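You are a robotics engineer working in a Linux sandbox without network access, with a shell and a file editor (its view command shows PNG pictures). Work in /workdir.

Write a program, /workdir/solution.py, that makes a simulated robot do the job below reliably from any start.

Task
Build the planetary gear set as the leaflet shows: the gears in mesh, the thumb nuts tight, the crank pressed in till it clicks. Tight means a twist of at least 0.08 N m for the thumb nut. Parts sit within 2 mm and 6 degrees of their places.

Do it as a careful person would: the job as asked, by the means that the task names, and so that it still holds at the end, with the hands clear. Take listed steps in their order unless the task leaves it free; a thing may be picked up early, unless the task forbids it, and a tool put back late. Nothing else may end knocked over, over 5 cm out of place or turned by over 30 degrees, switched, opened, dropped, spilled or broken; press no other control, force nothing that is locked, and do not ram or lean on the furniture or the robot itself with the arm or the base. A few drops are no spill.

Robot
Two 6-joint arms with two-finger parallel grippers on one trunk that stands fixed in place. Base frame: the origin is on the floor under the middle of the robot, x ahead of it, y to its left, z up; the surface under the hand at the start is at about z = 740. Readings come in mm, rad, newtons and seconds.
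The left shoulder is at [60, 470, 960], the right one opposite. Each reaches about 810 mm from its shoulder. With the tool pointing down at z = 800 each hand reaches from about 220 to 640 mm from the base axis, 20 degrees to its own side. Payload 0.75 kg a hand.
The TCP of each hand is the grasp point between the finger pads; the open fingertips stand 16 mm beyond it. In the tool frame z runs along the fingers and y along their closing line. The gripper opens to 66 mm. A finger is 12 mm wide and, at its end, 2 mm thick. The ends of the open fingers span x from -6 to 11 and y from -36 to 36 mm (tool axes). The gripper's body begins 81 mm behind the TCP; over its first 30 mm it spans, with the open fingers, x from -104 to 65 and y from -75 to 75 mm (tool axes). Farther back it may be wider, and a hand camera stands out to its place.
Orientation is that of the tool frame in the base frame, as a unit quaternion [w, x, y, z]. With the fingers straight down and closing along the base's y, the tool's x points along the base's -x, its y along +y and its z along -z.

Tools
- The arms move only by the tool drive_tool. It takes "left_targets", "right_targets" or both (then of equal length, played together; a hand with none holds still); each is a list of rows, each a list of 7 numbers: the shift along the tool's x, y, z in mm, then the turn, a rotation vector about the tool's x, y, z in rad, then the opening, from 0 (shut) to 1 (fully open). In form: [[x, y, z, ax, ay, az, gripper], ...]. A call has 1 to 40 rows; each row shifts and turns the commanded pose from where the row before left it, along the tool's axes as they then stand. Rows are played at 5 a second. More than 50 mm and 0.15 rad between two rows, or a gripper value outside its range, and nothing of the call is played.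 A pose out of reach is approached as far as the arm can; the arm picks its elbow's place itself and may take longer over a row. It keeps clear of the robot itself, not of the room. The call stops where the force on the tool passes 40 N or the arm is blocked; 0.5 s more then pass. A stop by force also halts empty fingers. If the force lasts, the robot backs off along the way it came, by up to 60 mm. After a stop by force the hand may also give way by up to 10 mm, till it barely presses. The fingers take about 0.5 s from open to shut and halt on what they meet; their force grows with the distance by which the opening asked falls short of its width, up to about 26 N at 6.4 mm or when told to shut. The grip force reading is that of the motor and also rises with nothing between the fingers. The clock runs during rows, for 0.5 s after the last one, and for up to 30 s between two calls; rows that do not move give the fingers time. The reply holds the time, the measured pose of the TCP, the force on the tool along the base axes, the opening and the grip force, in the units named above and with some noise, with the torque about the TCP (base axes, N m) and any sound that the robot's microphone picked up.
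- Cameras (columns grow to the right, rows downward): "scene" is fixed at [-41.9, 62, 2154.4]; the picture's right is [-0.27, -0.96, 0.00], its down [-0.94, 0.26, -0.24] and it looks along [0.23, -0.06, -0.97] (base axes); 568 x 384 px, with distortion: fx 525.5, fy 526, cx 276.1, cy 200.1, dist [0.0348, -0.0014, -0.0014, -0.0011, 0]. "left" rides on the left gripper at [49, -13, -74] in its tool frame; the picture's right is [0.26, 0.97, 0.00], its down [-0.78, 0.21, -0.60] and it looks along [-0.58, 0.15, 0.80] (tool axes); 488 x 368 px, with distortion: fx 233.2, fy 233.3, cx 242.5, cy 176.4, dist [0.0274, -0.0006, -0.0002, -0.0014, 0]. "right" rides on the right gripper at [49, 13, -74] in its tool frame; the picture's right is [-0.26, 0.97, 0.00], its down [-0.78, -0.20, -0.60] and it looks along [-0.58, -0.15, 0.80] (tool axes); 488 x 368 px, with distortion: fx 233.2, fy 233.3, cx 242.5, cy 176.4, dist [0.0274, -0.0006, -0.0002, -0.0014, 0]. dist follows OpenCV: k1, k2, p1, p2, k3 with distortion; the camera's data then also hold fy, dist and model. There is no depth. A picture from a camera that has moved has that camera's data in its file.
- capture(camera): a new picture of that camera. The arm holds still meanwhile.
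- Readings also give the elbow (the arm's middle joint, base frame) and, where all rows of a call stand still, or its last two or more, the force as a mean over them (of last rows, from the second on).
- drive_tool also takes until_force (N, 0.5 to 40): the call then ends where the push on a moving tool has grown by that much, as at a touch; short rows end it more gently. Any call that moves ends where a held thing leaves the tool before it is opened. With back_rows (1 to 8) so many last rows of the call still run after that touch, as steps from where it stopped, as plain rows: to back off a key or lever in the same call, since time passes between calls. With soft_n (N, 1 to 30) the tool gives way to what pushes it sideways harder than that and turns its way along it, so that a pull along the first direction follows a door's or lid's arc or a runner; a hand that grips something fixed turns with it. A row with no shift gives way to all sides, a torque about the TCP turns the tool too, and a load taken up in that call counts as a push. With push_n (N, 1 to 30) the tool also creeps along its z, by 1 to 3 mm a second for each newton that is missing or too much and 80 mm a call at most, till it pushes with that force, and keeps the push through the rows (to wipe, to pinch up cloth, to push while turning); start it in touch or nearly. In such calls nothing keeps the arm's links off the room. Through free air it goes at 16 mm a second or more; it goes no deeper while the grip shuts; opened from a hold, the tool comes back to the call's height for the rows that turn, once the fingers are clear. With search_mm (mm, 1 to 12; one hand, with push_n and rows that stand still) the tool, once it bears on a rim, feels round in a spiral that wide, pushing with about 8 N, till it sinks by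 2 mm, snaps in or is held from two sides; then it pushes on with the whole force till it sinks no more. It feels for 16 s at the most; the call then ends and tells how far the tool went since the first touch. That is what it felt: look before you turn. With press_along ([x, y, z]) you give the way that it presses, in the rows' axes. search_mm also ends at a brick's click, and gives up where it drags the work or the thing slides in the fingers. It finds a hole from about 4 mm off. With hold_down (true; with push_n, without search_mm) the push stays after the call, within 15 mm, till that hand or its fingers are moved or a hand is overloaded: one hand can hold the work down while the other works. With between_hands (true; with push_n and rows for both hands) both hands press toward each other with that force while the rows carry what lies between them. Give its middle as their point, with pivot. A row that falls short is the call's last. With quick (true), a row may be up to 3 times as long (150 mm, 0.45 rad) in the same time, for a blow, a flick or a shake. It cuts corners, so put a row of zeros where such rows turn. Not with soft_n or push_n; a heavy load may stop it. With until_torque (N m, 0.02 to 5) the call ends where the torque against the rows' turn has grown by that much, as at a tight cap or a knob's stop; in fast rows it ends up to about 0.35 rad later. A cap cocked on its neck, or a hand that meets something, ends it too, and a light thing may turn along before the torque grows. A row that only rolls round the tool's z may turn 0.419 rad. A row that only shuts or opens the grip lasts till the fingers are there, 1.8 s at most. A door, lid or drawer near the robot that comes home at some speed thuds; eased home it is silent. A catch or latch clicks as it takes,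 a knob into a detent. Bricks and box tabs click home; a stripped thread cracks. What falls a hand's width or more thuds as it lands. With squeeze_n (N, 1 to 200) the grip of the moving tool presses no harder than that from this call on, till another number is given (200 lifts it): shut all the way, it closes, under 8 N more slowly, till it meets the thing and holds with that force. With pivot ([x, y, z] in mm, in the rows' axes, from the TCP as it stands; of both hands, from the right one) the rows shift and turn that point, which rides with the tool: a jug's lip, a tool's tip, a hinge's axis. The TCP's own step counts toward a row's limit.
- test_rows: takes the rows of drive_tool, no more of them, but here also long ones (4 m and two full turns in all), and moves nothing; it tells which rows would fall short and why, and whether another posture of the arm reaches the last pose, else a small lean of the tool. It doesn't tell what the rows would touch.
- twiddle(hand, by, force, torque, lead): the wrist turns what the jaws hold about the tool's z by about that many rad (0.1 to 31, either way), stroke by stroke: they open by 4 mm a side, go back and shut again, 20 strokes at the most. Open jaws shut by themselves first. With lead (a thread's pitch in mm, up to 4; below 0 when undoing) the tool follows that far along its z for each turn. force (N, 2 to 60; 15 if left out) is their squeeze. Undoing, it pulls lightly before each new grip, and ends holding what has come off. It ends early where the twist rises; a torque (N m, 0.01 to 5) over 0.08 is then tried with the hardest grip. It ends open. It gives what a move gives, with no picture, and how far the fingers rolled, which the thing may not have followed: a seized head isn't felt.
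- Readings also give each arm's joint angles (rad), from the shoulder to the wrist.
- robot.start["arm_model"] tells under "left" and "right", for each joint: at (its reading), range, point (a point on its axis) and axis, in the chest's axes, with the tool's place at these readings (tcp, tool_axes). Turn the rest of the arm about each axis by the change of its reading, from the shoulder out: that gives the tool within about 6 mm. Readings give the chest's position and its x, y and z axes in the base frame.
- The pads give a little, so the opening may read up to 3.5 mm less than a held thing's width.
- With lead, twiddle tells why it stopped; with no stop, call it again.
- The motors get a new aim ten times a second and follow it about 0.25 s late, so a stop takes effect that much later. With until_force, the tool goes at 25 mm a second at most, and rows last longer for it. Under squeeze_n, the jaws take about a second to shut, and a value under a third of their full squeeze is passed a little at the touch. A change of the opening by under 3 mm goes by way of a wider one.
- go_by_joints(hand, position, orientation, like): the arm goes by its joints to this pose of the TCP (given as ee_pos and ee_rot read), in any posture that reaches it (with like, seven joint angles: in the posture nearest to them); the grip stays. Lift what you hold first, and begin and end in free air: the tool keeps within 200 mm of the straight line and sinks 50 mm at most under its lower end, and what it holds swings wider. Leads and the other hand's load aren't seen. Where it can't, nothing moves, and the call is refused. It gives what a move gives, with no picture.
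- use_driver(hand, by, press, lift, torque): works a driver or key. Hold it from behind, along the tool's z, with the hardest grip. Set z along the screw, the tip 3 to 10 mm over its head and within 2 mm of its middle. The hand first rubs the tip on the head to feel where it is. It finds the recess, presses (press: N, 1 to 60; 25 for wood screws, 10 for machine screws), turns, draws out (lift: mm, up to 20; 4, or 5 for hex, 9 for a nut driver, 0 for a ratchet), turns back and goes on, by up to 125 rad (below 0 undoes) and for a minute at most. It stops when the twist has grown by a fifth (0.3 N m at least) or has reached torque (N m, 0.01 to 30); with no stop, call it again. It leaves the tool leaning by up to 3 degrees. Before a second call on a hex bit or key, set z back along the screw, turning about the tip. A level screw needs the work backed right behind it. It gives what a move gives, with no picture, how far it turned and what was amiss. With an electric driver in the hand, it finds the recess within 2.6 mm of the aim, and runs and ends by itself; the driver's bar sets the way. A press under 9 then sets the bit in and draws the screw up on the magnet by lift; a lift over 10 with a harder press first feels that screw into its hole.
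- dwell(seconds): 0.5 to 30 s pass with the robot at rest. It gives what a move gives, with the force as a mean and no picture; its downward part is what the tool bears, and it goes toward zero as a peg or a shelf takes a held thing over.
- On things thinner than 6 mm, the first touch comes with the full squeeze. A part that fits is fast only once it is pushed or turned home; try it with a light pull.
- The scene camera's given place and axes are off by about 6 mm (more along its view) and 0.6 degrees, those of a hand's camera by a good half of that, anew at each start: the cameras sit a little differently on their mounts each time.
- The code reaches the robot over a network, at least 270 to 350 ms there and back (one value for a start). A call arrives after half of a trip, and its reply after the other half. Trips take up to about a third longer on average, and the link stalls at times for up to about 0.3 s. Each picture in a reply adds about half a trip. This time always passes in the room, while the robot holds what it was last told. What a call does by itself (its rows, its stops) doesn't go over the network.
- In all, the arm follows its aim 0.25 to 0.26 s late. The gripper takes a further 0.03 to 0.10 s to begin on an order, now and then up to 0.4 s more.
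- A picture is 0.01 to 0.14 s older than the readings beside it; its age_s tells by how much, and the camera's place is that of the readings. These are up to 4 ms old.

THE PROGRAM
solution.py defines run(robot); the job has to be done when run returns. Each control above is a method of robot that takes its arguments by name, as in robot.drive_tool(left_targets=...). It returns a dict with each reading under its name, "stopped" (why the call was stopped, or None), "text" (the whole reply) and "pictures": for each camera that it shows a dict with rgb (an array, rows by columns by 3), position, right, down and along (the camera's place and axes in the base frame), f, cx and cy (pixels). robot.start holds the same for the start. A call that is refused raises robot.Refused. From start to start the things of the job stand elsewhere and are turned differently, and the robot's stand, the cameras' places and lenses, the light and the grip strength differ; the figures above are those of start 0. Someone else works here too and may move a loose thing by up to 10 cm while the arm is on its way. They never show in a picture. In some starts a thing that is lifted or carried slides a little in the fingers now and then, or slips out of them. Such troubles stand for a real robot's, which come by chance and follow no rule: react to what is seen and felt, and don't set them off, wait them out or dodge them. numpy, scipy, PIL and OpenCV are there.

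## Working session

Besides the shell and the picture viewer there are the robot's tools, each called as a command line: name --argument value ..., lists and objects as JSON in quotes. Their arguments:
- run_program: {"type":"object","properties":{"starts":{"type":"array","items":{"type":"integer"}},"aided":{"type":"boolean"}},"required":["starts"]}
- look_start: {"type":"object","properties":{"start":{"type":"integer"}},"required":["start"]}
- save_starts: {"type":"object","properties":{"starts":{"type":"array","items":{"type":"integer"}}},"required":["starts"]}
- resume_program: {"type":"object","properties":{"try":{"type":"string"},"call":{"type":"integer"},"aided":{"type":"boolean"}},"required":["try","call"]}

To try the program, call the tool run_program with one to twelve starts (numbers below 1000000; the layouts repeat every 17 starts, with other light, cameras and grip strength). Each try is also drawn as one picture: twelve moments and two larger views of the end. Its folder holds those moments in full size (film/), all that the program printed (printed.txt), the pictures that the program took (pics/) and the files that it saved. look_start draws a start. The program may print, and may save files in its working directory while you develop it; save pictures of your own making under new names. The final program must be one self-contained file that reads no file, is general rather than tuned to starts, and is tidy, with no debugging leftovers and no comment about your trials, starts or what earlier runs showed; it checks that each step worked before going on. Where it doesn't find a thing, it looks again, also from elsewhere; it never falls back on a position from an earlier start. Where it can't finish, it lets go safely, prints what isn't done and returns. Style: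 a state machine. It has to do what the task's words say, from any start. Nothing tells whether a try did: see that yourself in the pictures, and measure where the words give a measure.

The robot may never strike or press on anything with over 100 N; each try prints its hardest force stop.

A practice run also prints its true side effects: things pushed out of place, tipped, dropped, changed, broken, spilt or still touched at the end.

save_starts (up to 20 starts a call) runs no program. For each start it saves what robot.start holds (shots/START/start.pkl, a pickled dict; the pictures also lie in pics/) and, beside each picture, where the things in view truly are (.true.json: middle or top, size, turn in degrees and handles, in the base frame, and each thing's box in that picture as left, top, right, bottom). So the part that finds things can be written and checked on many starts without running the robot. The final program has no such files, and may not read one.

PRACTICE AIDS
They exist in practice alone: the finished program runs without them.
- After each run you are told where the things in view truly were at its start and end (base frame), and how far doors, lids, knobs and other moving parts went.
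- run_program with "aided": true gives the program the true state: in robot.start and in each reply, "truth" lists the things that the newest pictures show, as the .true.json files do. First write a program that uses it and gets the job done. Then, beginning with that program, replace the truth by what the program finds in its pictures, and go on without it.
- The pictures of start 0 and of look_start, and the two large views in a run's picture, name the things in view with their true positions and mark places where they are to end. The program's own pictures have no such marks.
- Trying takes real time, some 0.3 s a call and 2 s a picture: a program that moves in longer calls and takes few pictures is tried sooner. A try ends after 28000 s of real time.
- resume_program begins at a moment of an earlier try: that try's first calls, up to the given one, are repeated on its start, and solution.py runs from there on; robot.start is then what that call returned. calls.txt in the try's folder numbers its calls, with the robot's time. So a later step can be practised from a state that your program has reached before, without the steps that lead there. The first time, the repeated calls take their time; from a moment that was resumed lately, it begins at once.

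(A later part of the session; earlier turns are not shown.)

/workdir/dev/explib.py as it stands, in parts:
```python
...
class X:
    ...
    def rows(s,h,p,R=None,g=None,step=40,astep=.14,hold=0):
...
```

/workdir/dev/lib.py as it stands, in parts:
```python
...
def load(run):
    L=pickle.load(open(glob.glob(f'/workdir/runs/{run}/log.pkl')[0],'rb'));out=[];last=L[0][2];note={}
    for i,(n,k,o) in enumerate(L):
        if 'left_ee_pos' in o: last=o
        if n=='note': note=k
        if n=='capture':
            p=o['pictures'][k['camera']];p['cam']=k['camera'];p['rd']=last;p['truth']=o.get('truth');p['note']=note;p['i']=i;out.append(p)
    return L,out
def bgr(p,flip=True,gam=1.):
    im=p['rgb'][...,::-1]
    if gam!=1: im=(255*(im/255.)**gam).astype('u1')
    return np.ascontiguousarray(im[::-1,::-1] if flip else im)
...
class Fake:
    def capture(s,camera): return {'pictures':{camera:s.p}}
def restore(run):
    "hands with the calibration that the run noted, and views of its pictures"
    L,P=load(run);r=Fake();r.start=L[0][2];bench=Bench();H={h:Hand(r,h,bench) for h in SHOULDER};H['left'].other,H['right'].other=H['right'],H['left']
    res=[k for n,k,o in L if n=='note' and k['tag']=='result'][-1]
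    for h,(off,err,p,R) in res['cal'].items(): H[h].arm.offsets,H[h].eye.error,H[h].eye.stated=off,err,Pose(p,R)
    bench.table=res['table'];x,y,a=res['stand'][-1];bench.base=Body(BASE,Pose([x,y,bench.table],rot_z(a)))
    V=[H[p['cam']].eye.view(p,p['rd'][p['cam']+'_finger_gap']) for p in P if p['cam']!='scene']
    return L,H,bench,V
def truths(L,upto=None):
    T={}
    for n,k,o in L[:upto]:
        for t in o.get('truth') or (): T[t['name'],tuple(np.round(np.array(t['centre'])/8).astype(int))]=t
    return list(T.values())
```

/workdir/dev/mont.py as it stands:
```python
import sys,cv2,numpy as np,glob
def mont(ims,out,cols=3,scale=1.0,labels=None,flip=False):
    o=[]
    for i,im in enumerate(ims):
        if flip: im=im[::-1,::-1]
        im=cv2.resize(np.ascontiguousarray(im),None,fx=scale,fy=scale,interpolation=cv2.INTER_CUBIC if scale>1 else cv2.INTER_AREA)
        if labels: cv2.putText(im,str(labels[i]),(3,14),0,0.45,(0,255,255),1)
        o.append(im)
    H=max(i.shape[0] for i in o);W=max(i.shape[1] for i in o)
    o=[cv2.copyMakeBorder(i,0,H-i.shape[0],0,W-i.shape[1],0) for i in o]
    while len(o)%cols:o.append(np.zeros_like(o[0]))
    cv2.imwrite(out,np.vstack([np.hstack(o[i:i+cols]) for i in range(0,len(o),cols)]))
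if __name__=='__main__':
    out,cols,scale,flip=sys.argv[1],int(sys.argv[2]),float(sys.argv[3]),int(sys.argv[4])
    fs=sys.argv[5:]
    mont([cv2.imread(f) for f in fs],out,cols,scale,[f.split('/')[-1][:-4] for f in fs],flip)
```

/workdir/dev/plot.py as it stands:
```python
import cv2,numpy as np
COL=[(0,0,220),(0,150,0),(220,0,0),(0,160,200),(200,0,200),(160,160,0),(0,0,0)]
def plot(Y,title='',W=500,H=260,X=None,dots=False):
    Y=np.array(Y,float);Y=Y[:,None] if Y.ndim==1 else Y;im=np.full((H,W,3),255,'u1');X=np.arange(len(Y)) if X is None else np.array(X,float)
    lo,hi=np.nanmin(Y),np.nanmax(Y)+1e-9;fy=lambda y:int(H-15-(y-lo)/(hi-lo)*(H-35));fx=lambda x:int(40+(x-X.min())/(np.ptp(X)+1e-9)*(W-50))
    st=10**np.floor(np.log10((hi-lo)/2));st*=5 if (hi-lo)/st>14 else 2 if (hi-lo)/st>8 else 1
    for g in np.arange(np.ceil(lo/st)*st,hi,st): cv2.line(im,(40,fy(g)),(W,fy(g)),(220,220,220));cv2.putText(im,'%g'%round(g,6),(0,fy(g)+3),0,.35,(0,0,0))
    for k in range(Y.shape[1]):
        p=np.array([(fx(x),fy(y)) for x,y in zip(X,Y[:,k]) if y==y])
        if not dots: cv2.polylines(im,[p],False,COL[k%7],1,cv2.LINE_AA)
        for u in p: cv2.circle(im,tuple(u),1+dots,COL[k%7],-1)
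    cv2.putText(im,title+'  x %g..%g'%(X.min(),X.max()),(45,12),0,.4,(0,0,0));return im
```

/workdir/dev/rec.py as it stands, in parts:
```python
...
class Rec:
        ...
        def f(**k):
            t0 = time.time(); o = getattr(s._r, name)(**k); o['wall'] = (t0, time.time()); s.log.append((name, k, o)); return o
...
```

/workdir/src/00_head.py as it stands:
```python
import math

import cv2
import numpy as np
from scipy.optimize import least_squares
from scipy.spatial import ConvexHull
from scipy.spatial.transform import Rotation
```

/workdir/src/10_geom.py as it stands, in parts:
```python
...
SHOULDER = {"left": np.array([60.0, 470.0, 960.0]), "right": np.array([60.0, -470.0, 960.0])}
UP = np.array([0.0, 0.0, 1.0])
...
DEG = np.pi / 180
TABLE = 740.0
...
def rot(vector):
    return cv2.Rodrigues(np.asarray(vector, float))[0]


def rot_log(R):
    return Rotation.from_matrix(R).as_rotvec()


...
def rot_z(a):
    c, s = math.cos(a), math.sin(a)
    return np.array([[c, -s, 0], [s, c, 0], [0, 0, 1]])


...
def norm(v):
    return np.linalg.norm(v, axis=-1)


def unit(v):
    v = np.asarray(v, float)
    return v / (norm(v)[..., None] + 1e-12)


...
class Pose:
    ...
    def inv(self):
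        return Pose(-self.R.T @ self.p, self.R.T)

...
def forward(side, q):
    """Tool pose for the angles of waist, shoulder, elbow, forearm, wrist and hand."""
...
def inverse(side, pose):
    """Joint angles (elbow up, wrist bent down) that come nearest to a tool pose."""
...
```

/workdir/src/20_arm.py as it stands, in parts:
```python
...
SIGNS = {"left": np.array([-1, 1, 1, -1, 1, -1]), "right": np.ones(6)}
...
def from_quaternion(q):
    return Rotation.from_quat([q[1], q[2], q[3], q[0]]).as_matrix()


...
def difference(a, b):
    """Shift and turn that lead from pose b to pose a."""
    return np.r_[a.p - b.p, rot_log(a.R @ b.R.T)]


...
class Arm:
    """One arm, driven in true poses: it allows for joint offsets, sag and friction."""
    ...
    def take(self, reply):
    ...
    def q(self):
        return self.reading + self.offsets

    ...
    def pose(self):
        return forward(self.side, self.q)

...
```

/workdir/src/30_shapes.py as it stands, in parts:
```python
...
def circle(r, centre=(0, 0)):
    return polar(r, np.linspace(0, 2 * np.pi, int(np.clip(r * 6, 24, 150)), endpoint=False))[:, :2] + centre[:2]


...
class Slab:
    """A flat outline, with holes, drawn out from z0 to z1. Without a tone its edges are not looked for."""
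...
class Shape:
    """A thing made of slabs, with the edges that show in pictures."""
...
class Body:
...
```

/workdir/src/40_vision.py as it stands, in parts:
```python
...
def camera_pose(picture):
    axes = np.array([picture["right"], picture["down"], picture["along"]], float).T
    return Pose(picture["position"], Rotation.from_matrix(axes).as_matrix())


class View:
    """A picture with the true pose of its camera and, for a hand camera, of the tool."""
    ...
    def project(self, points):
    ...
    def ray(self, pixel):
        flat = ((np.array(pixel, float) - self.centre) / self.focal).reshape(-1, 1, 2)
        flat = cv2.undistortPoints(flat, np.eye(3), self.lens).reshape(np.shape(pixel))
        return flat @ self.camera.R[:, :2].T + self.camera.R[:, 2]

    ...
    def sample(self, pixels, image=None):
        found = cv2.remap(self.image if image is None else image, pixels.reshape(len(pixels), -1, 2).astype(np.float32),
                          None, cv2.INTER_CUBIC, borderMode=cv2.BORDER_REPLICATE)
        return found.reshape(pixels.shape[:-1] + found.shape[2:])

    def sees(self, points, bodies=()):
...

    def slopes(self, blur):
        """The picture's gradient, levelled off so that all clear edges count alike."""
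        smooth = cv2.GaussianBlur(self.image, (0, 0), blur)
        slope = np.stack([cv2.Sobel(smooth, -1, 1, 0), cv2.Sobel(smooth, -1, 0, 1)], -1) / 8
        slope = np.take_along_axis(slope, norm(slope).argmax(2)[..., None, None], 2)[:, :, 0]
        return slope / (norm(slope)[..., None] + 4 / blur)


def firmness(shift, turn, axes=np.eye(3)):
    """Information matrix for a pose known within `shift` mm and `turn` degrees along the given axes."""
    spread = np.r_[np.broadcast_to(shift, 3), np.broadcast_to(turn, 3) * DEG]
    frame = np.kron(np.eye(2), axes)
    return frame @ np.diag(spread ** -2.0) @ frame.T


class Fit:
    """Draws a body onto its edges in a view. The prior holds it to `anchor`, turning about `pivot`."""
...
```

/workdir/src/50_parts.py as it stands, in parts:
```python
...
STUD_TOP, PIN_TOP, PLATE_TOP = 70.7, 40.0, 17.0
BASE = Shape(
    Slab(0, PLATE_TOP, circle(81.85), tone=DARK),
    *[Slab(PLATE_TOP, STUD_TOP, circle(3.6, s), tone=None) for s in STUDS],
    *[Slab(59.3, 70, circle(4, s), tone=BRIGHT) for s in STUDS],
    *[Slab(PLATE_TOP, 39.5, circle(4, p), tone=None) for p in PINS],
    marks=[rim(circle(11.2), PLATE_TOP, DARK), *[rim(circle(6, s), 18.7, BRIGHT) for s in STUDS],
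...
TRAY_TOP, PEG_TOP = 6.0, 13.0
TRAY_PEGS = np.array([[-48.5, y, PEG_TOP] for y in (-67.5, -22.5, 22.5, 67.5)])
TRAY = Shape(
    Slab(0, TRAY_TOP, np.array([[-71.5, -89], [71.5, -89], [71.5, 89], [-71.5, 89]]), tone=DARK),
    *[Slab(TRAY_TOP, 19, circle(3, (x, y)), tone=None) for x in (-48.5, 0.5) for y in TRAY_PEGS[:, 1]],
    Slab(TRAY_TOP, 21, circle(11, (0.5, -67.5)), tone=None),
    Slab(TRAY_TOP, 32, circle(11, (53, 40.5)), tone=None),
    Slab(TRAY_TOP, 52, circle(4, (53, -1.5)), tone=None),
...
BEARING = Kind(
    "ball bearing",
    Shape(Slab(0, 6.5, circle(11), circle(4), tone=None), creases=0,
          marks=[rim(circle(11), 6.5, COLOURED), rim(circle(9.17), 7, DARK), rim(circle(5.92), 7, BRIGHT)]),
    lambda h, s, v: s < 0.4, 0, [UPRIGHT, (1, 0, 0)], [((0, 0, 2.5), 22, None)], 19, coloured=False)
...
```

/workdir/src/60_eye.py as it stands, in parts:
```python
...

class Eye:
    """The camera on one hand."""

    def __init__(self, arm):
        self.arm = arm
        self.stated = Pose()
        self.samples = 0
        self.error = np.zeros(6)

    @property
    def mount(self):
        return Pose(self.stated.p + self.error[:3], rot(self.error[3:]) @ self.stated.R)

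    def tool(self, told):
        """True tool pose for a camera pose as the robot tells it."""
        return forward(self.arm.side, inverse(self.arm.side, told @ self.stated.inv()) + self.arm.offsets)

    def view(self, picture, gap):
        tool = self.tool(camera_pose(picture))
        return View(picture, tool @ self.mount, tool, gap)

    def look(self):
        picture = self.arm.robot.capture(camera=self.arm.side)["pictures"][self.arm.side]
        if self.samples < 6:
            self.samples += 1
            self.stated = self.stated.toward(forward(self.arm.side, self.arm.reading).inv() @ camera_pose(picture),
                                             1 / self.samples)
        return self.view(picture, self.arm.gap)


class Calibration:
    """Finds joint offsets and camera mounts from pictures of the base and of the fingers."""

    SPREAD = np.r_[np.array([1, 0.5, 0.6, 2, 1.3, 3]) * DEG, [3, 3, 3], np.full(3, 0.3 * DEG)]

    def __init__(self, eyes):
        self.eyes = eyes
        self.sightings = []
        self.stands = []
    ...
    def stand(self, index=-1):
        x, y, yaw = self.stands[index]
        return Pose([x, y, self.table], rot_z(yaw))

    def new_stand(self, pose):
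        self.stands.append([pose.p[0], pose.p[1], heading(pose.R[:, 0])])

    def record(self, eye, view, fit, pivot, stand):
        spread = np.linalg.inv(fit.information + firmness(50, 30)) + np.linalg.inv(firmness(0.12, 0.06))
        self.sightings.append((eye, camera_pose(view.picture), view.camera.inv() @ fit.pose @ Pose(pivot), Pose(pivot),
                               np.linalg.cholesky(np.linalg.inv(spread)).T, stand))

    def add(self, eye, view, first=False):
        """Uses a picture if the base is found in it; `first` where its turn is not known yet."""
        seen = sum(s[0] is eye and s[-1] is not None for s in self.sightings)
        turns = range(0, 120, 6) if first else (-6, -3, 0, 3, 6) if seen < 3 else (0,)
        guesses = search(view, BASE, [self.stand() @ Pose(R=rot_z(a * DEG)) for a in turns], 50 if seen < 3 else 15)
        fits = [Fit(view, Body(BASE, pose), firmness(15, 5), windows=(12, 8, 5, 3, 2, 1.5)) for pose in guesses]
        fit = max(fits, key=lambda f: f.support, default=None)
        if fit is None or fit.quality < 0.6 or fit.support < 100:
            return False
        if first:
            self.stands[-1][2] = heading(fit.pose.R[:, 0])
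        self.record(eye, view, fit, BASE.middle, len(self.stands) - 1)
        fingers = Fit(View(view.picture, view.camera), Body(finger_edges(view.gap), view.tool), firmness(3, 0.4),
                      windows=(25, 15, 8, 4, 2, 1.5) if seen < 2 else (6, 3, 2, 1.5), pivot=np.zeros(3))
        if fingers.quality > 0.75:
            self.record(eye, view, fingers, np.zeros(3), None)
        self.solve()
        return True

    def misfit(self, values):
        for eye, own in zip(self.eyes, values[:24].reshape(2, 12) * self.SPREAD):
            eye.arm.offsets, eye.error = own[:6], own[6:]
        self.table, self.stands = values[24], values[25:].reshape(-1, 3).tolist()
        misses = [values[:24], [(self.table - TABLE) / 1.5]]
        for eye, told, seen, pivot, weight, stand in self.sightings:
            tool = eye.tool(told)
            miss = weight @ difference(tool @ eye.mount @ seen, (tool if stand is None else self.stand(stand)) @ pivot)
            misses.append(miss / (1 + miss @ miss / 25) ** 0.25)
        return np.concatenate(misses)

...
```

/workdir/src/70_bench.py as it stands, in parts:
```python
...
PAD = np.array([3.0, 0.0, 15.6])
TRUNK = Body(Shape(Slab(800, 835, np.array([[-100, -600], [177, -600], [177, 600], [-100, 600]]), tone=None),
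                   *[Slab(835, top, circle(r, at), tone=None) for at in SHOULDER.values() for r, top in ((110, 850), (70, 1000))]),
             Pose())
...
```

View /workdir/v/a.png

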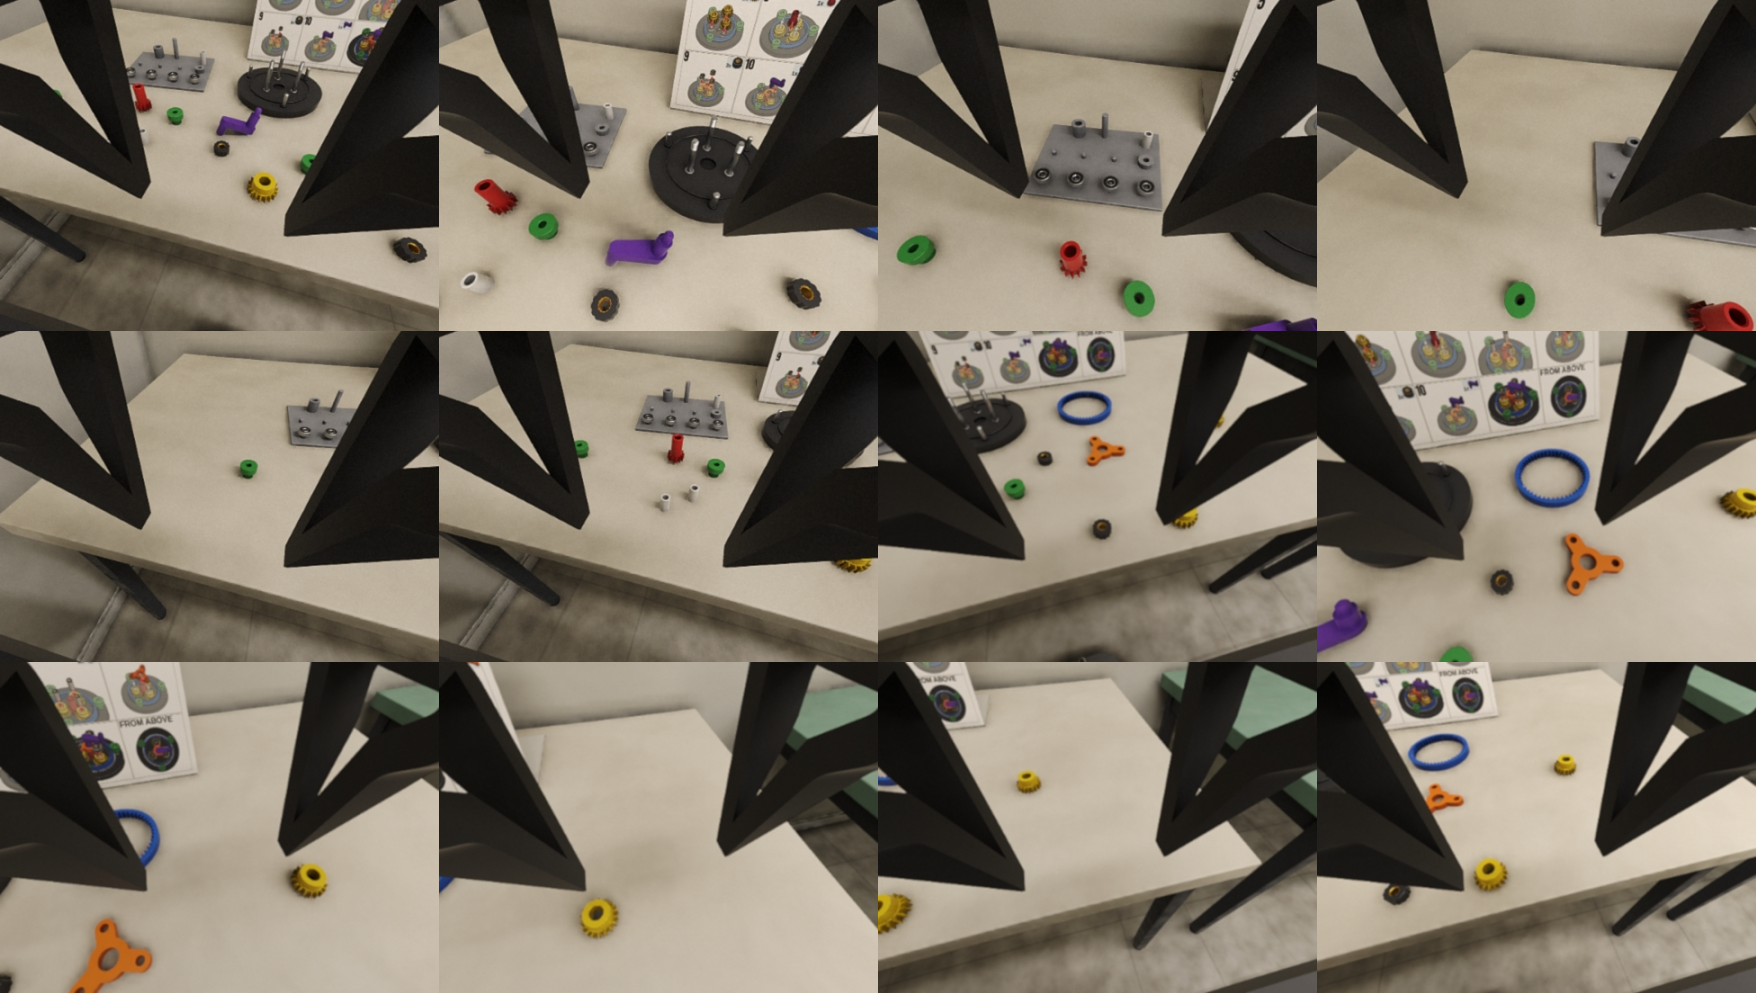

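```bash
cd /workdir && cat > /tmp/a.py <<'E'
import sys; sys.path.insert(0,'dev')
from lib import *
X=[]
for s in range(17):
    r=Fake();r.start=pickle.load(open(f'shots/{s}/start.pkl','rb'));x=[]
    for h in SHOULDER:
        m=Arm(r,h).pose.inv()@camera_pose(r.start['pictures'][h]);x+=[*m.p,*rot_log(m.R)*1000]
    X.append(x)
print(np.mean(X,0),np.std(X,0),sep='\n');M=np.mean(X,0);MN={h:Pose(M[6*i:6*i+3],rot(M[6*i+3:6*i+6]/1000)) for i,h in enumerate(SHOULDER)}
D=[]
for s in (4,12,16):
    L,H,b,V=restore(f'009_start{s}');a=H['left'].arm;T=None
    for v in V:
        h=v.picture['cam'];H[h].arm.take(v.picture['rd']);D.append(inverse(h,camera_pose(v.picture)@MN[h].inv())-H[h].arm.reading)
    for n,k,o in L:
        if n=='note' and k['tag']=='settle': T=Pose(k['p'],k['R']);rows=[]
        elif n=='note':
            if T is not None and len(rows)>6: print(s,*rows,sep='\n')
            T=None
        elif T is not None:
            a.take(o);rows.append(np.r_[(a.pose(PAD)-T(PAD))@rot_z(a.q[0]),(a.q-inverse('left',T))*1000].round(1))
print(np.array(D)[:8]*1000,np.std(D,0)*1000)
ims=[]
for run in sorted(glob.glob('runs/009*')+glob.glob('runs/005*')):
    L,P=load(run[5:]);best=(0,)
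    for p in P:
        hsv=cv2.cvtColor(p['rgb'],cv2.COLOR_RGB2HSV);m=(abs(hsv[...,0].astype(int)-137)<12)&(hsv[...,1]>80)&(hsv[...,2]>50)
        n,l,st,c=cv2.connectedComponentsWithStats(m.astype('u1'))
        if n>1 and st[1:,4].max()>best[0]: k=st[1:,4].argmax()+1;best=(st[k,4],p,c[k],max(st[k,2:4]))
    w=int(best[3]*1.5);ims.append(cv2.resize(cv2.getRectSubPix(bgr(best[1],False,.7),(w,w),tuple(best[2]))[::-1,::-1],(200,200)));cv2.putText(ims[-1],run[14:],(2,12),0,.5,(0,0,0))
mont(ims,'v/a.png',8)
E
python /tmp/a.py
```

```text
[  48.56  -12.86  -73.98 -544.09 -418.53 1263.69   48.41   12.8   -74.2  -448.44 -582.74 1759.94]
[0.16 0.13 0.12 1.03 1.37 0.91 0.41 0.49 0.14 1.01 0.93 1.04]
4
[-0.   0.6  0.4 -0.9 -0.9 -0.4  5.4  1.5 -1.1]
[ 0.1 -0.5  0.2 -4.4 -0.4 -0.4  5.1  0.6  2.4]
[-0.1 -0.8  0.2 -4.7 -0.4 -0.3  3.6  1.3  2.2]
[-0.1  0.5  0.4  0.5 -1.2 -0.3  2.   1.9  2.8]
[ 0.1 -0.6  0.5 -3.1 -1.2 -0.8  1.9  1.7  0.3]
[ 0.3 -0.5  0.5 -1.7 -1.1 -1.  -0.2  1.1  0.7]
[-1.4 -0.4 -0.3 -1.7 -0.1  1.6  0.4  3.4  1.1]
[-0.1  0.1  0.2 -1.1  0.4 -1.3  2.4  2.8  0.9]
4
[-0.6 -0.1 -0.4 -0.4 -2.2  4.9  0.4 -4.7  2. ]
[-0.7 -0.6 -0.8 -0.3 -0.6  4.1 -2.7 -3.8  2.6]
[ 1.2  0.2  1.2  1.2 -1.2 -2.7 -1.8 -0.4  2.9]
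[ 0.3  0.5  0.2  1.6  1.4 -2.9 -1.2  2.8  2.2]
[-1.  -0.4 -0.6 -0.2  1.4 -0.1 -1.8  3.9  1.8]
[ 0.8 -0.6  0.3 -0.   2.6 -5.3 -3.3  3.9  2.7]
[-0.7  0.1 -0.5  1.8  2.2 -1.5 -3.7  4.6  2.8]
[ 0.8  0.4  1.6  2.1  0.4 -6.7 -2.6  7.4  2.6]
[-0.7  0.1  0.   1.8  4.1 -6.7 -3.4 12.7  2. ]
12
[ 0.3  0.8  0.8  1.7 -0.1 -3.   0.5  3.7  0.1]
[-1.3  0.8 -1.3  1.5  0.7  3.8  0.5 -0.6  0.2]
[-0.7 -0.3  0.9 -1.1 -1.2 -1.4  0.8  6.4 -0.2]
[ 0.1 -0.4  1.7 -1.5 -0.9 -4.9  1.   8.3  0.3]
[ 0.3 -0.3  1.8 -1.2 -0.9 -5.4  1.1  8.2  0.4]
[ 0.5 -0.3  1.9 -1.1 -0.8 -5.9  0.8  8.  -0.1]
[-0.8 -0.   1.  -0.3  1.1 -5.6  0.6 12.7 -0. ]
[-0.6 -0.   0.8 -0.3  2.6 -7.3  0.7 14.  -0. ]
[-0.5  0.   0.9 -0.   2.7 -7.8  0.3 13.9  0.1]
12
[-1.  -1.7 -0.6 -3.2 -3.8  8.7 -1.5 -8.2 -0.2]
[ -0.2  -1.3  -1.1  -3.3  -3.2   9.5   0.7 -13.6  -5.1]
[ -0.8  -0.9  -0.2  -2.8  -6.1  11.    1.9 -11.8  -4.6]
[  0.3  -0.7  -0.5  -2.4  -4.    8.5   2.1 -13.4  -4.5]
[  1.5  -0.4  -0.2  -2.1  -3.1   6.    2.9 -15.5  -6.5]
[ -0.2  -0.3  -1.1  -1.9  -3.9  10.8   2.9 -15.5  -6.4]
[ -0.7  -0.1  -0.2  -1.3  -6.   10.9   2.6 -11.9  -6.2]
[  0.1  -1.    0.8  -1.9  -6.4   7.6  -1.1 -10.   -6.4]
[-0.   0.5  0.5  1.5 -5.2  6.8 -0.9 -8.6 -6.8]
16
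[-1.2 -1.  -0.1 -0.8 -1.5  3.1 -3.7  1.1  3.4]
[-0.4 -0.5  0.3 -0.6  1.  -2.8 -1.4  6.3  3.6]
[-0.2 -0.4  0.4 -0.4  1.2 -3.5 -1.7  6.5  3.1]
[-0.9 -0.2  0.5  0.3  1.7 -4.8 -1.7 11.5  3.3]
[-0.7  0.1  0.3  0.4  3.3 -6.5 -0.3 13.   1.7]
[-0.5  0.1 -0.6  0.5  6.4 -7.9 -0.4 13.   1.8]
[ 0.6 -0.   0.8  0.8  3.1 -8.2 -1.9 10.1  3.5]
[-0.7 -0.1 -0.1  0.5  3.1 -4.3 -1.6  9.   2. ]
[-0.4  0.  -1.1  0.4  6.3 -5.7 -0.8  8.4  1.9]
[[-0.13  0.42 -0.55  0.65  0.04 -1.3 ]
 [-0.57 -0.28 -0.99 -0.01  0.7   1.22]
 [-0.25 -1.03  2.25 -0.63 -2.06  1.14]
 [-0.06 -0.94  0.32  0.16  0.05  0.71]
 [ 0.95 -3.15  1.49 -0.55  0.34  1.66]
 [-1.16  0.07 -0.71 -0.26  0.72  0.78]
 [ 2.21  1.78 -2.97 -1.31  1.58  4.15]
 [ 1.61  2.53 -4.85 -0.78  2.02  2.38]] [1.08 2.15 3.84 2.62 2.2  2.88]
```

View /workdir/v/a.png

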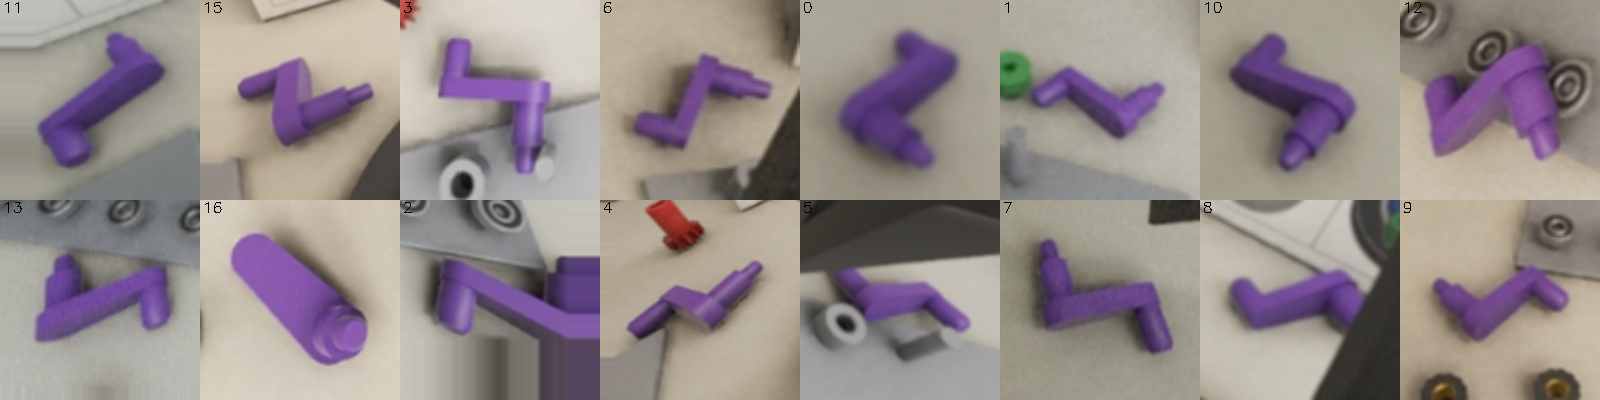

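```bash
cd /workdir && cat > /tmp/a.py <<'E'
import sys; sys.path.insert(0,'dev')
from lib import *
def told(o,h): return Pose(o[h+'_ee_pos'],from_quaternion(o[h+'_ee_rot']))
for s in (4,12):
    L,P=load(f'009_start{s}');st=L[0][2]
    print({k:v for k,v in P[0].items() if k not in('rgb','rd','truth')})
    for h in SHOULDER:
        M0=told(st,h).inv()@camera_pose(st['pictures'][h]);print(h,M0.p)
        for p in P:
            if p['cam']==h and (s==4 or h=='right'):
                o=p['rd'];q=np.array(o[h+'_joint angles'])[[0,1,3,4,5,6]]*SIGNS[h]
                M=told(o,h).inv()@camera_pose(p);print('  ',M.p,(difference(M,M0)[3:]*1000).round(1),(difference(told(o,h),forward(h,q))*[1,1,1,1e3,1e3,1e3]).round(1),o['chest position'])
E
python /tmp/a.py
```

```text
{'position': array([197.4,  78.2, 978.7]), 'right': array([-0.25,  0.97,  0.01]), 'down': array([0.78, 0.2 , 0.6 ]), 'along': array([ 0.58,  0.16, -0.8 ]), 'f': 233.2, 'cx': 242.5, 'cy': 176.4, 'fy': 233.3, 'dist': array([ 0.03, -0.  , -0.  , -0.  ,  0.  ]), 'model': 'radial', 'age_s': 0.12, 'cam': 'left', 'note': {'tag': 'survey'}, 'i': 7}
left [ 48.59 -13.   -74.04]
   [ 48.52 -13.05 -73.89] [-1.2 -0.7 -2.1] [-0.   0.2 -0.1  0.3  1.2  1. ] [-0.0, 0.0, 960.0]
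   [ 48.77 -13.1  -74.41] [-0.4 -0.1 -0.1] [ 0.3  0.7 -0.4  1.2  0.9  0.7] [-0.0, 0.0, 960.0]
   [ 48.87 -12.75 -73.83] [1.  0.4 0. ] [-0.1 -0.3  0.3  0.5 -1.  -0. ] [-0.0, 0.0, 960.0]
   [ 48.63 -12.65 -74.33] [0.8 0.7 0.1] [-0.1  0.1 -0.3  2.  -0.4  1. ] [-0.0, 0.0, 960.0]
   [ 49.03 -12.59 -74.2 ] [ 0.1 -0.2 -0.6] [-0.2  0.1 -0.3  0.1  0.6  1. ] [-0.0, 0.0, 960.0]
   [ 48.8  -13.1  -74.15] [-0.7  0.6 -0.1] [ 0.3 -0.3  0.2 -1.1 -0.8 -0.6] [-0.0, 0.0, 960.0]
   [ 48.75 -12.84 -73.98] [-0.4 -1.9 -1.3] [ 0.1 -0.3  0.3 -0.6 -0.7 -0.7] [-0.0, 0.0, 960.0]
   [ 48.71 -12.89 -74.08] [0.1 0.3 1.3] [ 0.2  0.2  0.3 -0.3  0.1  2.9] [-0.0, 0.0, 960.0]
   [ 48.64 -13.05 -74.01] [ 0.1  0.6 -0.4] [ 0.5  0.7 -0.2  0.2 -0.7  2. ] [-0.0, 0.0, 960.0]
   [ 48.6  -13.23 -73.88] [ 0.3 -1.9 -1.6] [-0.2  0.1  0.3 -0.1 -0.2 -0.2] [-0.0, 0.0, 960.0]
   [ 48.64 -13.05 -74.2 ] [-0.9 -0.3 -1.8] [ 0.3 -0.2  0.6 -1.8 -0.4 -0.9] [-0.0, 0.0, 960.0]
   [ 48.51 -13.16 -74.16] [-1.1  0.9  0.3] [ 0.  -0.2 -0.3 -0.5  0.6  0.8] [-0.0, 0.0, 960.0]
right [ 48.35  13.39 -74.56]
   [ 48.88  13.65 -74.18] [ 1.9 -0.9 -0.9] [ 0.2  0.4  0.6  2.5 -0.3 -3.2] [-0.0, 0.0, 960.0]
   [ 48.48  13.71 -74.25] [ 0.4  0.  -1.2] [ 0.1 -0.5  0.  -1.6 -0.2 -2.4] [-0.0, 0.0, 960.0]
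   [ 48.3   13.55 -74.17] [ 1.   0.7 -0.7] [-0.5 -0.1  0.3 -0.8 -0.8 -1. ] [-0.0, 0.0, 960.0]
   [ 48.52  13.5  -74.36] [ 1.  -0.5 -0.8] [-0.  -0.5 -0.2 -1.2  0.9 -1.3] [-0.0, 0.0, 960.0]
   [ 48.75  13.5  -74.2 ] [ 1.1  0.2 -1.5] [-0.1 -0.1 -0.2 -0.6  0.5 -1. ] [-0.0, 0.0, 960.0]
   [ 48.43  13.55 -74.43] [ 0.3  0.7 -1.4] [-0.2 -0.3 -0.5 -2.4  0.4 -2. ] [-0.0, 0.0, 960.0]
   [ 47.5   13.26 -74.08] [ 2.1 -6.  -4.2] [ 0.3  0.4  0.6  2.2 -0.9 -1.9] [-0.0, 0.0, 960.0]
   [ 47.81  12.25 -74.09] [-0.3  1.5 -1.1] [ 0.7 -0.5  0.6  1.4 -1.4 -1.7] [-0.0, 0.0, 960.0]
   [ 48.04  13.36 -74.17] [ 2.8 -0.3 -1. ] [ 0.1  0.2  0.3  1.6  2.3 -2.4] [-0.0, 0.0, 960.0]
   [ 47.77  13.24 -73.84] [ 2.4  0.1 -2. ] [ 0.6 -0.   0.5  2.4 -1.8 -0.4] [-0.0, 0.0, 960.0]
   [ 47.71  13.41 -74.1 ] [ 3.7 -0.8  1.3] [-0.3 -0.  -0.1  1.8  0.3 -1.9] [-0.0, 0.0, 960.0]
   [ 48.69  13.63 -74.17] [ 2.3 -0.4 -1.2] [-0.1  0.2  0.3  0.7 -1.5 -0.8] [-0.0, 0.0, 960.0]
{'position': array([197. ,  78.6, 978.4]), 'right': array([-0.25,  0.97,  0.  ]), 'down': array([0.78, 0.2 , 0.6 ]), 'along': array([ 0.58,  0.15, -0.8 ]), 'f': 233.2, 'cx': 242.5, 'cy': 176.4, 'fy': 233.3, 'dist': array([ 0.03, -0.  , -0.  , -0.  ,  0.  ]), 'model': 'radial', 'age_s': 0.038, 'cam': 'left', 'note': {'tag': 'survey'}, 'i': 7}
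left [ 48.46 -13.25 -74.18]
right [ 48.77  12.25 -74.11]
   [ 48.75  12.35 -74.33] [ 0.4 -0.5  1.1] [ 0.1  0.2  0.1  0.3 -1.1  0.8] [0.2, -0.0, 960.1]
   [ 48.58  12.31 -74.25] [ 0.4  0.9 -0.1] [ 0.   0.3 -0.1 -0.2 -1.6 -0.3] [0.2, -0.0, 960.1]
   [ 48.77  12.2  -74.6 ] [-0.3  0.5 -0.3] [ 0.1  0.3  0.2 -0.1 -1.9 -1.3] [0.2, -0.0, 960.1]
   [ 49.12  12.45 -74.43] [ 0.3 -0.2  1.4] [ 0.2  0.3  0.2  0.1 -1.2  1.2] [0.2, -0.0, 960.1]
   [ 49.18  12.45 -73.98] [0.8 1.  1.1] [ 0.2  0.1  0.2  0.6 -1.7 -1. ] [0.2, -0.0, 960.1]
   [ 48.86  12.55 -74.07] [ 1.7 -0.6  0. ] [ 0.2 -0.2  0.3  2.1 -0.5 -2.7] [0.2, -0.0, 960.1]
   [ 48.74  12.58 -74.44] [ 0.4 -1.4  0.5] [ 0.1 -0.1 -0.3  0.5  0.5 -1.1] [0.2, -0.0, 960.1]
   [ 48.67  13.07 -74.41] [ 0.1 -1.3  0.5] [ 0.2  0.   0.2  3.1  0.1 -1.1] [0.2, -0.0, 960.1]
   [ 48.69  13.12 -74.36] [ 0.8 -0.6  3.2] [-0.2 -0.3 -0.4  1.7 -0.1 -0.1] [0.2, -0.0, 960.1]
   [ 48.79  12.66 -74.62] [-0.2 -1.1  2.5] [ 0.4  0.3  0.3  2.2 -1.7 -0.4] [0.2, -0.0, 960.1]
   [ 48.89  12.73 -74.25] [ 1.  -1.3  2.9] [ 0.3 -0.   0.2  1.6  0.3 -0.4] [0.2, -0.0, 960.1]
   [ 48.61  12.48 -73.9 ] [ 1.3  0.4 -0.1] [ 0.3 -0.2  0.7  0.2 -1.2 -2.1] [0.2, -0.0, 960.1]
```

```bash
cd /workdir && python - <<'E'
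import re
p='src/60_eye.py';s=open(p).read()
a=s.index('class Eye');b=s.index('class Calibration')
s=s[:a]+'''class Eye:
    """The camera on one hand."""

    def __init__(self, arm):
        self.arm = arm
        self.stated = arm.pose.inv() @ camera_pose(arm.robot.start["pictures"][arm.side])
        self.error = np.zeros(6)

    @property
    def mount(self):
        return Pose(self.stated.p + self.error[:3], rot(self.error[3:]) @ self.stated.R)

    def tool(self, picture):
        return forward(self.arm.side, picture["reading"] + self.arm.offsets)

    def view(self, picture):
        tool = self.tool(picture)
        return View(picture, tool @ self.mount, tool, picture["gap"])

    def look(self):
        arm = self.arm
        picture = arm.robot.capture(camera=arm.side)["pictures"][arm.side]
        return self.view(dict(picture, eye=self, reading=arm.reading, gap=arm.gap))


'''+s[b:]
s=s.replace("def record(self, eye, view, fit, pivot, stand):","def record(self, view, fit, pivot, stand):")
s=s.replace("self.sightings.append((eye, camera_pose(view.picture), view.camera","self.sightings.append((view.picture, view.camera")
s=s.replace("def add(self, eye, view, first=False):","def add(self, view, first=False):")
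s=s.replace("s[0] is eye and",'s[0]["eye"] is view.picture["eye"] and').replace("self.record(eye, view","self.record(view")
s=s.replace('''for eye, told, seen, pivot, weight, stand in self.sightings:
            tool = eye.tool(told)''','''for picture, seen, pivot, weight, stand in self.sightings:
            eye = picture["eye"]
            tool = eye.tool(picture)''')
open(p,'w').write(s)
p='src/40_vision.py';s=open(p).read()
s=s.replace('''    def slopes(self, blur):''','''    @cached_property
    def colours(self):
        """Hue in degrees, saturation and value, with the table as white."""
        pixels = self.image[::4, ::4].reshape(-1, 3)
        white = np.median(pixels[pixels.min(1) >= 0.75 * np.percentile(pixels.min(1), 97)], 0)
        return cv2.cvtColor(cv2.GaussianBlur(self.image, (0, 0), 0.7) / np.maximum(white, 1), cv2.COLOR_RGB2HSV)

    def slopes(self, blur):''')
open(p,'w').write(s)
p='src/00_head.py';s=open(p).read();s=s.replace("import math\n","import math\nfrom functools import cached_property\nfrom itertools import combinations, product\n");open(p,'w').write(s)
p='dev/lib.py';s=open(p).read()
s=s.replace("H[h].arm.offsets,H[h].eye.error,H[h].eye.stated=off,err,Pose(p,R)","H[h].arm.offsets,H[h].eye.error=off,err")
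s=s.replace("    V=[H[p['cam']].eye.view(p,p['rd'][p['cam']+'_finger_gap']) for p in P if p['cam']!='scene']\n","""    V=[]
    for p in P:
        if p['cam']!='scene': h=H[p['cam']];h.arm.take(p['rd']);r.p=p;V.append(h.eye.look())
""")
open(p,'w').write(s)
E
cat > src/75_search.py <<'E'


# ---------------------------------------------------------------- finding things

CELL = 4.0
GRID = np.stack(np.meshgrid(np.arange(180, 800, CELL), np.arange(-600, 600, CELL), [0.0], indexing="ij"), -1)[:, :, 0]


def top_view(views, z):
    """The colours of a level plane, each cell as the view that sees it brightest shows it."""
    points = GRID.reshape(-1, 3) + z * UP
    colours = np.array([view.sample(view.project(GRID + z * UP), view.colours).reshape(-1, 3)
                        * view.sees(points, [TRUNK])[:, None] for view in views])
    return colours[colours[..., 2].argmax(0), np.arange(len(points))].reshape(GRID.shape)


def best_patch(mask, outline):
    """Where on the grid a mask is most like an outline with nothing round it, and how much."""
    half = int(norm(outline).max() * 1.3 / CELL)
    inner, outer = (cv2.fillPoly(np.zeros((2 * half + 1,) * 2, np.float32),
                                 [np.round(outline[:, ::-1] * size / CELL + half).astype(np.int32)], 1) for size in (1, 1.25))
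    score = cv2.filter2D(mask.astype(np.float32), -1, inner / inner.sum() - (outer - inner) / (outer - inner).sum())
    return score.max(), GRID.reshape(-1, 3)[score.argmax()]


def find_base(views):
    value = top_view(views, TABLE + PLATE_TOP)[..., 2]
    score, spot = best_patch((value > 0) & (value < 0.55), BASE.slabs[0].loops[0])
    return Pose(spot + TABLE * UP) if score > 0.45 else None


def find_tray(views, bench):
    value = top_view(views, bench.table + TRAY_TOP)[..., 2]
    shade = np.clip((0.97 - value) / 0.15, 0, 1) * (value > 0.4)
    outline = TRAY.slabs[0].loops[0]
    patches = [(*best_patch(shade, outline @ rot_z(-yaw)[:2, :2]), yaw) for yaw in np.arange(0, 180, 5) * DEG]
    _, spot, yaw = max(patches, key=lambda patch: patch[0])
    poses = [Pose(spot + bench.table * UP, rot_z(yaw + flip)) for flip in (0, np.pi)]
    stocked = Shape(*TRAY.slabs, marks=[TRAY.marks] + [BEARING.shape.marks + np.r_[peg, np.zeros(8)] for peg in TRAY_PEGS], creases=0)
    views = sorted(views, key=lambda view: -view.sees(poses[0](TRAY.skin)).mean() / norm(view.camera.p - poses[0].p) ** 0.3)
    fits = [Fit(view, Body(stocked, pose), firmness((5, 5, 0.3), (0.2, 0.2, 4)), [bench.base], (12, 8, 5, 3, 2, 1.5))
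            for view in views[:3] for pose in poses]
    fit = max(fits, key=lambda f: f.support)
    return Body(TRAY, fit.pose) if fit.quality > 0.5 else None


def printed_points(views):
    """Points that are recognised in two of the views."""
    sift, matcher = cv2.SIFT_create(500), cv2.BFMatcher(crossCheck=True)
    features = []
    for view in views:
        keys, looks = sift.detectAndCompute(cv2.cvtColor(view.picture["rgb"], cv2.COLOR_RGB2GRAY), None)
        if len(keys) > 10:
            rays = unit(view.ray([key.pt for key in keys]))
            free = view.sees(view.camera.p + 200 * rays)
            features += [(view.camera.p, rays[free], looks[free])] * bool(free.any())
    points = [np.zeros((0, 3))]
    for (a, rays_a, looks_a), (b, rays_b, looks_b) in combinations(features, 2):
        if 80 < norm(a - b) < 300:
            pairs = np.array([(m.queryIdx, m.trainIdx) for m in matcher.match(looks_a, looks_b)])
            u, v = rays_a[pairs[:, 0]], rays_b[pairs[:, 1]]
            normal = np.cross(u, v)
            depth = (np.cross(b - a, v) * normal).sum(1) / (normal ** 2).sum(1)
            met = (np.abs(unit(normal) @ (b - a)) < 2.5) & (norm(normal) > 0.15) & (depth > 120) & (depth < 800)
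            points.append((a + u * depth[:, None])[met])
    return np.vstack(points)


def find_leaflet(views, bench):
    """The leaflet as a board through the printed points that lie above the table."""
    points = printed_points(views)
    points = points[points[:, 2] > bench.table + 25]
    if len(points) < 20:
        return None
    a, b, c = points[np.random.default_rng(0).integers(len(points), size=(3, 1500))]
    normals = unit(np.cross(b - a, c - a))
    flat = np.abs(points @ normals.T - (a * normals).sum(1)) < 3
    flat &= (np.abs(normals[:, 2]) < 0.8) & (norm(normals) > 0.5)
    points = points[flat[:, flat.sum(0).argmax()]]
    if len(points) < 20:
        return None
    normal = np.linalg.svd(points - points.mean(0), full_matrices=False)[2][2]
    normal *= np.sign(normal[2])
    along = unit(np.cross(UP, normal))
    slope = np.cross(normal, along)
    foot = points.mean(0) - slope * (points[:, 2].mean() - bench.table) / slope[2]
    left, right = np.sort((points - foot) @ along)[[1, -2]] + [-30, 30]
    board = Slab(-25, 2, np.array([[left, -5], [right, -5], [right, 330], [left, 330]]), tone=None)
    return Body(Shape(board), Pose(foot, np.c_[along, slope, normal]))
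E
cat > dev/t_find.py <<'E'
import sys; sys.path.insert(0,'dev')
from lib import *
ims=[];out={}
for s in (0,1,2,4,5,7,8,9,10,12,13,16):
    L,H,b,V=restore(f'009_start{s}');T=truths(L)
    for h in H.values(): h.arm.offsets=np.zeros(6);h.eye.error=np.zeros(6)
    re=lambda v:v.picture['eye'].view(v.picture)
    t0=time.time();B=find_base([re(v) for v in V[:12]]);t1=time.time()
    C=Calibration([h.eye for h in H.values()]);C.new_stand(B);ok=[int(C.add(re(v),not C.sightings)) for v in V[12:]]
    b.table=C.table;b.base.pose=C.stand();V=[re(v) for v in V];t2=time.time()
    b.tray=find_tray(V,b);t3=time.time();b.leaflet=find_leaflet(V,b);t4=time.time()
    l=b.leaflet
    print(s,(B.p-T[0]['centre'])[:2],sum(ok),b.base.pose.p-T[0]['centre']+[0,0,35],b.tray and b.tray.pose(TRAY_PEGS[3])-T[1]['centre'],l and (l.pose.p,l.pose.R[:,2],np.ptp(l.shape.skin[:,0]).round()),np.diff([t0,t1,t2,t3,t4]))
    out[s]=dict(cal={k:(h.arm.offsets,h.eye.error) for k,h in H.items()},table=b.table,base=(b.base.pose.p,b.base.pose.R))
    c=top_view(V,b.table+3);im=np.clip(cv2.cvtColor(c.astype('f4'),cv2.COLOR_HSV2BGR)*200,0,255).astype('u1')
    im=cv2.resize(im,None,fx=1.5,fy=1.5)
    for bd in b.base,b.tray,l:
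        if bd:
            for p in bd.pose(bd.shape.skin): cv2.circle(im,(int((p[1]+600)/4*1.5),int((p[0]-180)/4*1.5)),0,(0,0,255))
    ims.append(im[::-1,::-1])
mont(ims,'v/a.png',4)
E
python dev/t_find.py
```

```text
0 [-31.  -7.] 12 [2.9  5.32 0.1 ] [ 1.92  4.65 -2.89] (array([629.37,  53.17, 740.1 ]), array([-0.87, -0.02,  0.5 ]), np.float64(474.0)) [0.56 2.9  1.36 0.95]
1 [-15.  -1.] 12 [-0.14 -2.78 -0.36] [ 2.96 -3.29 -3.16] (array([663.63, -11.5 , 739.64]), array([-0.87, -0.02,  0.49]), np.float64(460.0)) [0.44 2.65 1.27 0.74]
2 [-22.  13.] 12 [-0.28  1.7   0.65] [ 2.66  2.37 -1.7 ] (array([727.56, 151.89, 740.65]), array([-0.86,  0.07,  0.51]), np.float64(447.0)) [0.44 2.7  1.29 0.78]
4 [-7. -9.] 12 [-2.82  2.32 -0.23] [-4.47  3.44 -2.46] (array([ 671.7 , -107.82,  739.77]), array([-0.86,  0.04,  0.51]), np.float64(463.0)) [0.45 2.8  1.32 0.74]
5 [-11. -10.] 12 [ 0.53 -0.07  0.01] None (array([628.43, 140.59, 740.01]), array([-0.87, -0.02,  0.49]), np.float64(449.0)) [0.43 2.81 1.31 0.65]
7 [-4.  8.] 11 [ 0.08 -0.22 -0.56] [ 0.38 -0.58 -3.45] (array([636.01, 226.89, 739.44]), array([-0.87, -0.03,  0.5 ]), np.float64(452.0)) [0.44 2.33 1.24 0.7 ]
8 [-2. 16.] 12 [-3.56 -3.18 -0.09] [-0.52 -2.5  -2.86] (array([642.57,  73.47, 739.91]), array([-0.86,  0.08,  0.51]), np.float64(448.0)) [0.44 2.81 1.24 0.65]
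9 [ -9. -24.] 12 [ 7.51  4.32 -0.16] [ 2.5   4.07 -2.41] (array([649.27,  48.82, 739.84]), array([-0.86,  0.01,  0.5 ]), np.float64(449.0)) [0.42 2.52 1.22 0.77]
10 [-20.   8.] 12 [ 3.62 -0.45  0.52] [ 4.36  0.72 -2.04] (array([619.79, -18.92, 740.52]), array([-0.87, -0.01,  0.49]), np.float64(463.0)) [0.43 2.77 1.25 0.76]
12 [-1. 10.] 12 [-6.76  4.3   0.15] [-9.23  4.28 -2.35] (array([637.38, -63.87, 740.15]), array([-0.87, -0.07,  0.49]), np.float64(439.0)) [0.44 3.17 1.29 0.8 ]
13 [-3. -2.] 12 [-1.19 -5.04  0.29] [ 2.17 -1.99 -2.45] (array([671.65, -39.01, 740.29]), array([-0.87, -0.06,  0.49]), np.float64(471.0)) [0.45 2.66 1.26 0.73]
16 [-27.   8.] 11 [ 7.58  0.06 -0.42] [ 9.47  0.57 -3.44] (array([738.22, -24.  , 739.58]), array([-0.87, -0.01,  0.5 ]), np.float64(443.0)) [0.43 2.32 1.26 0.72]
```

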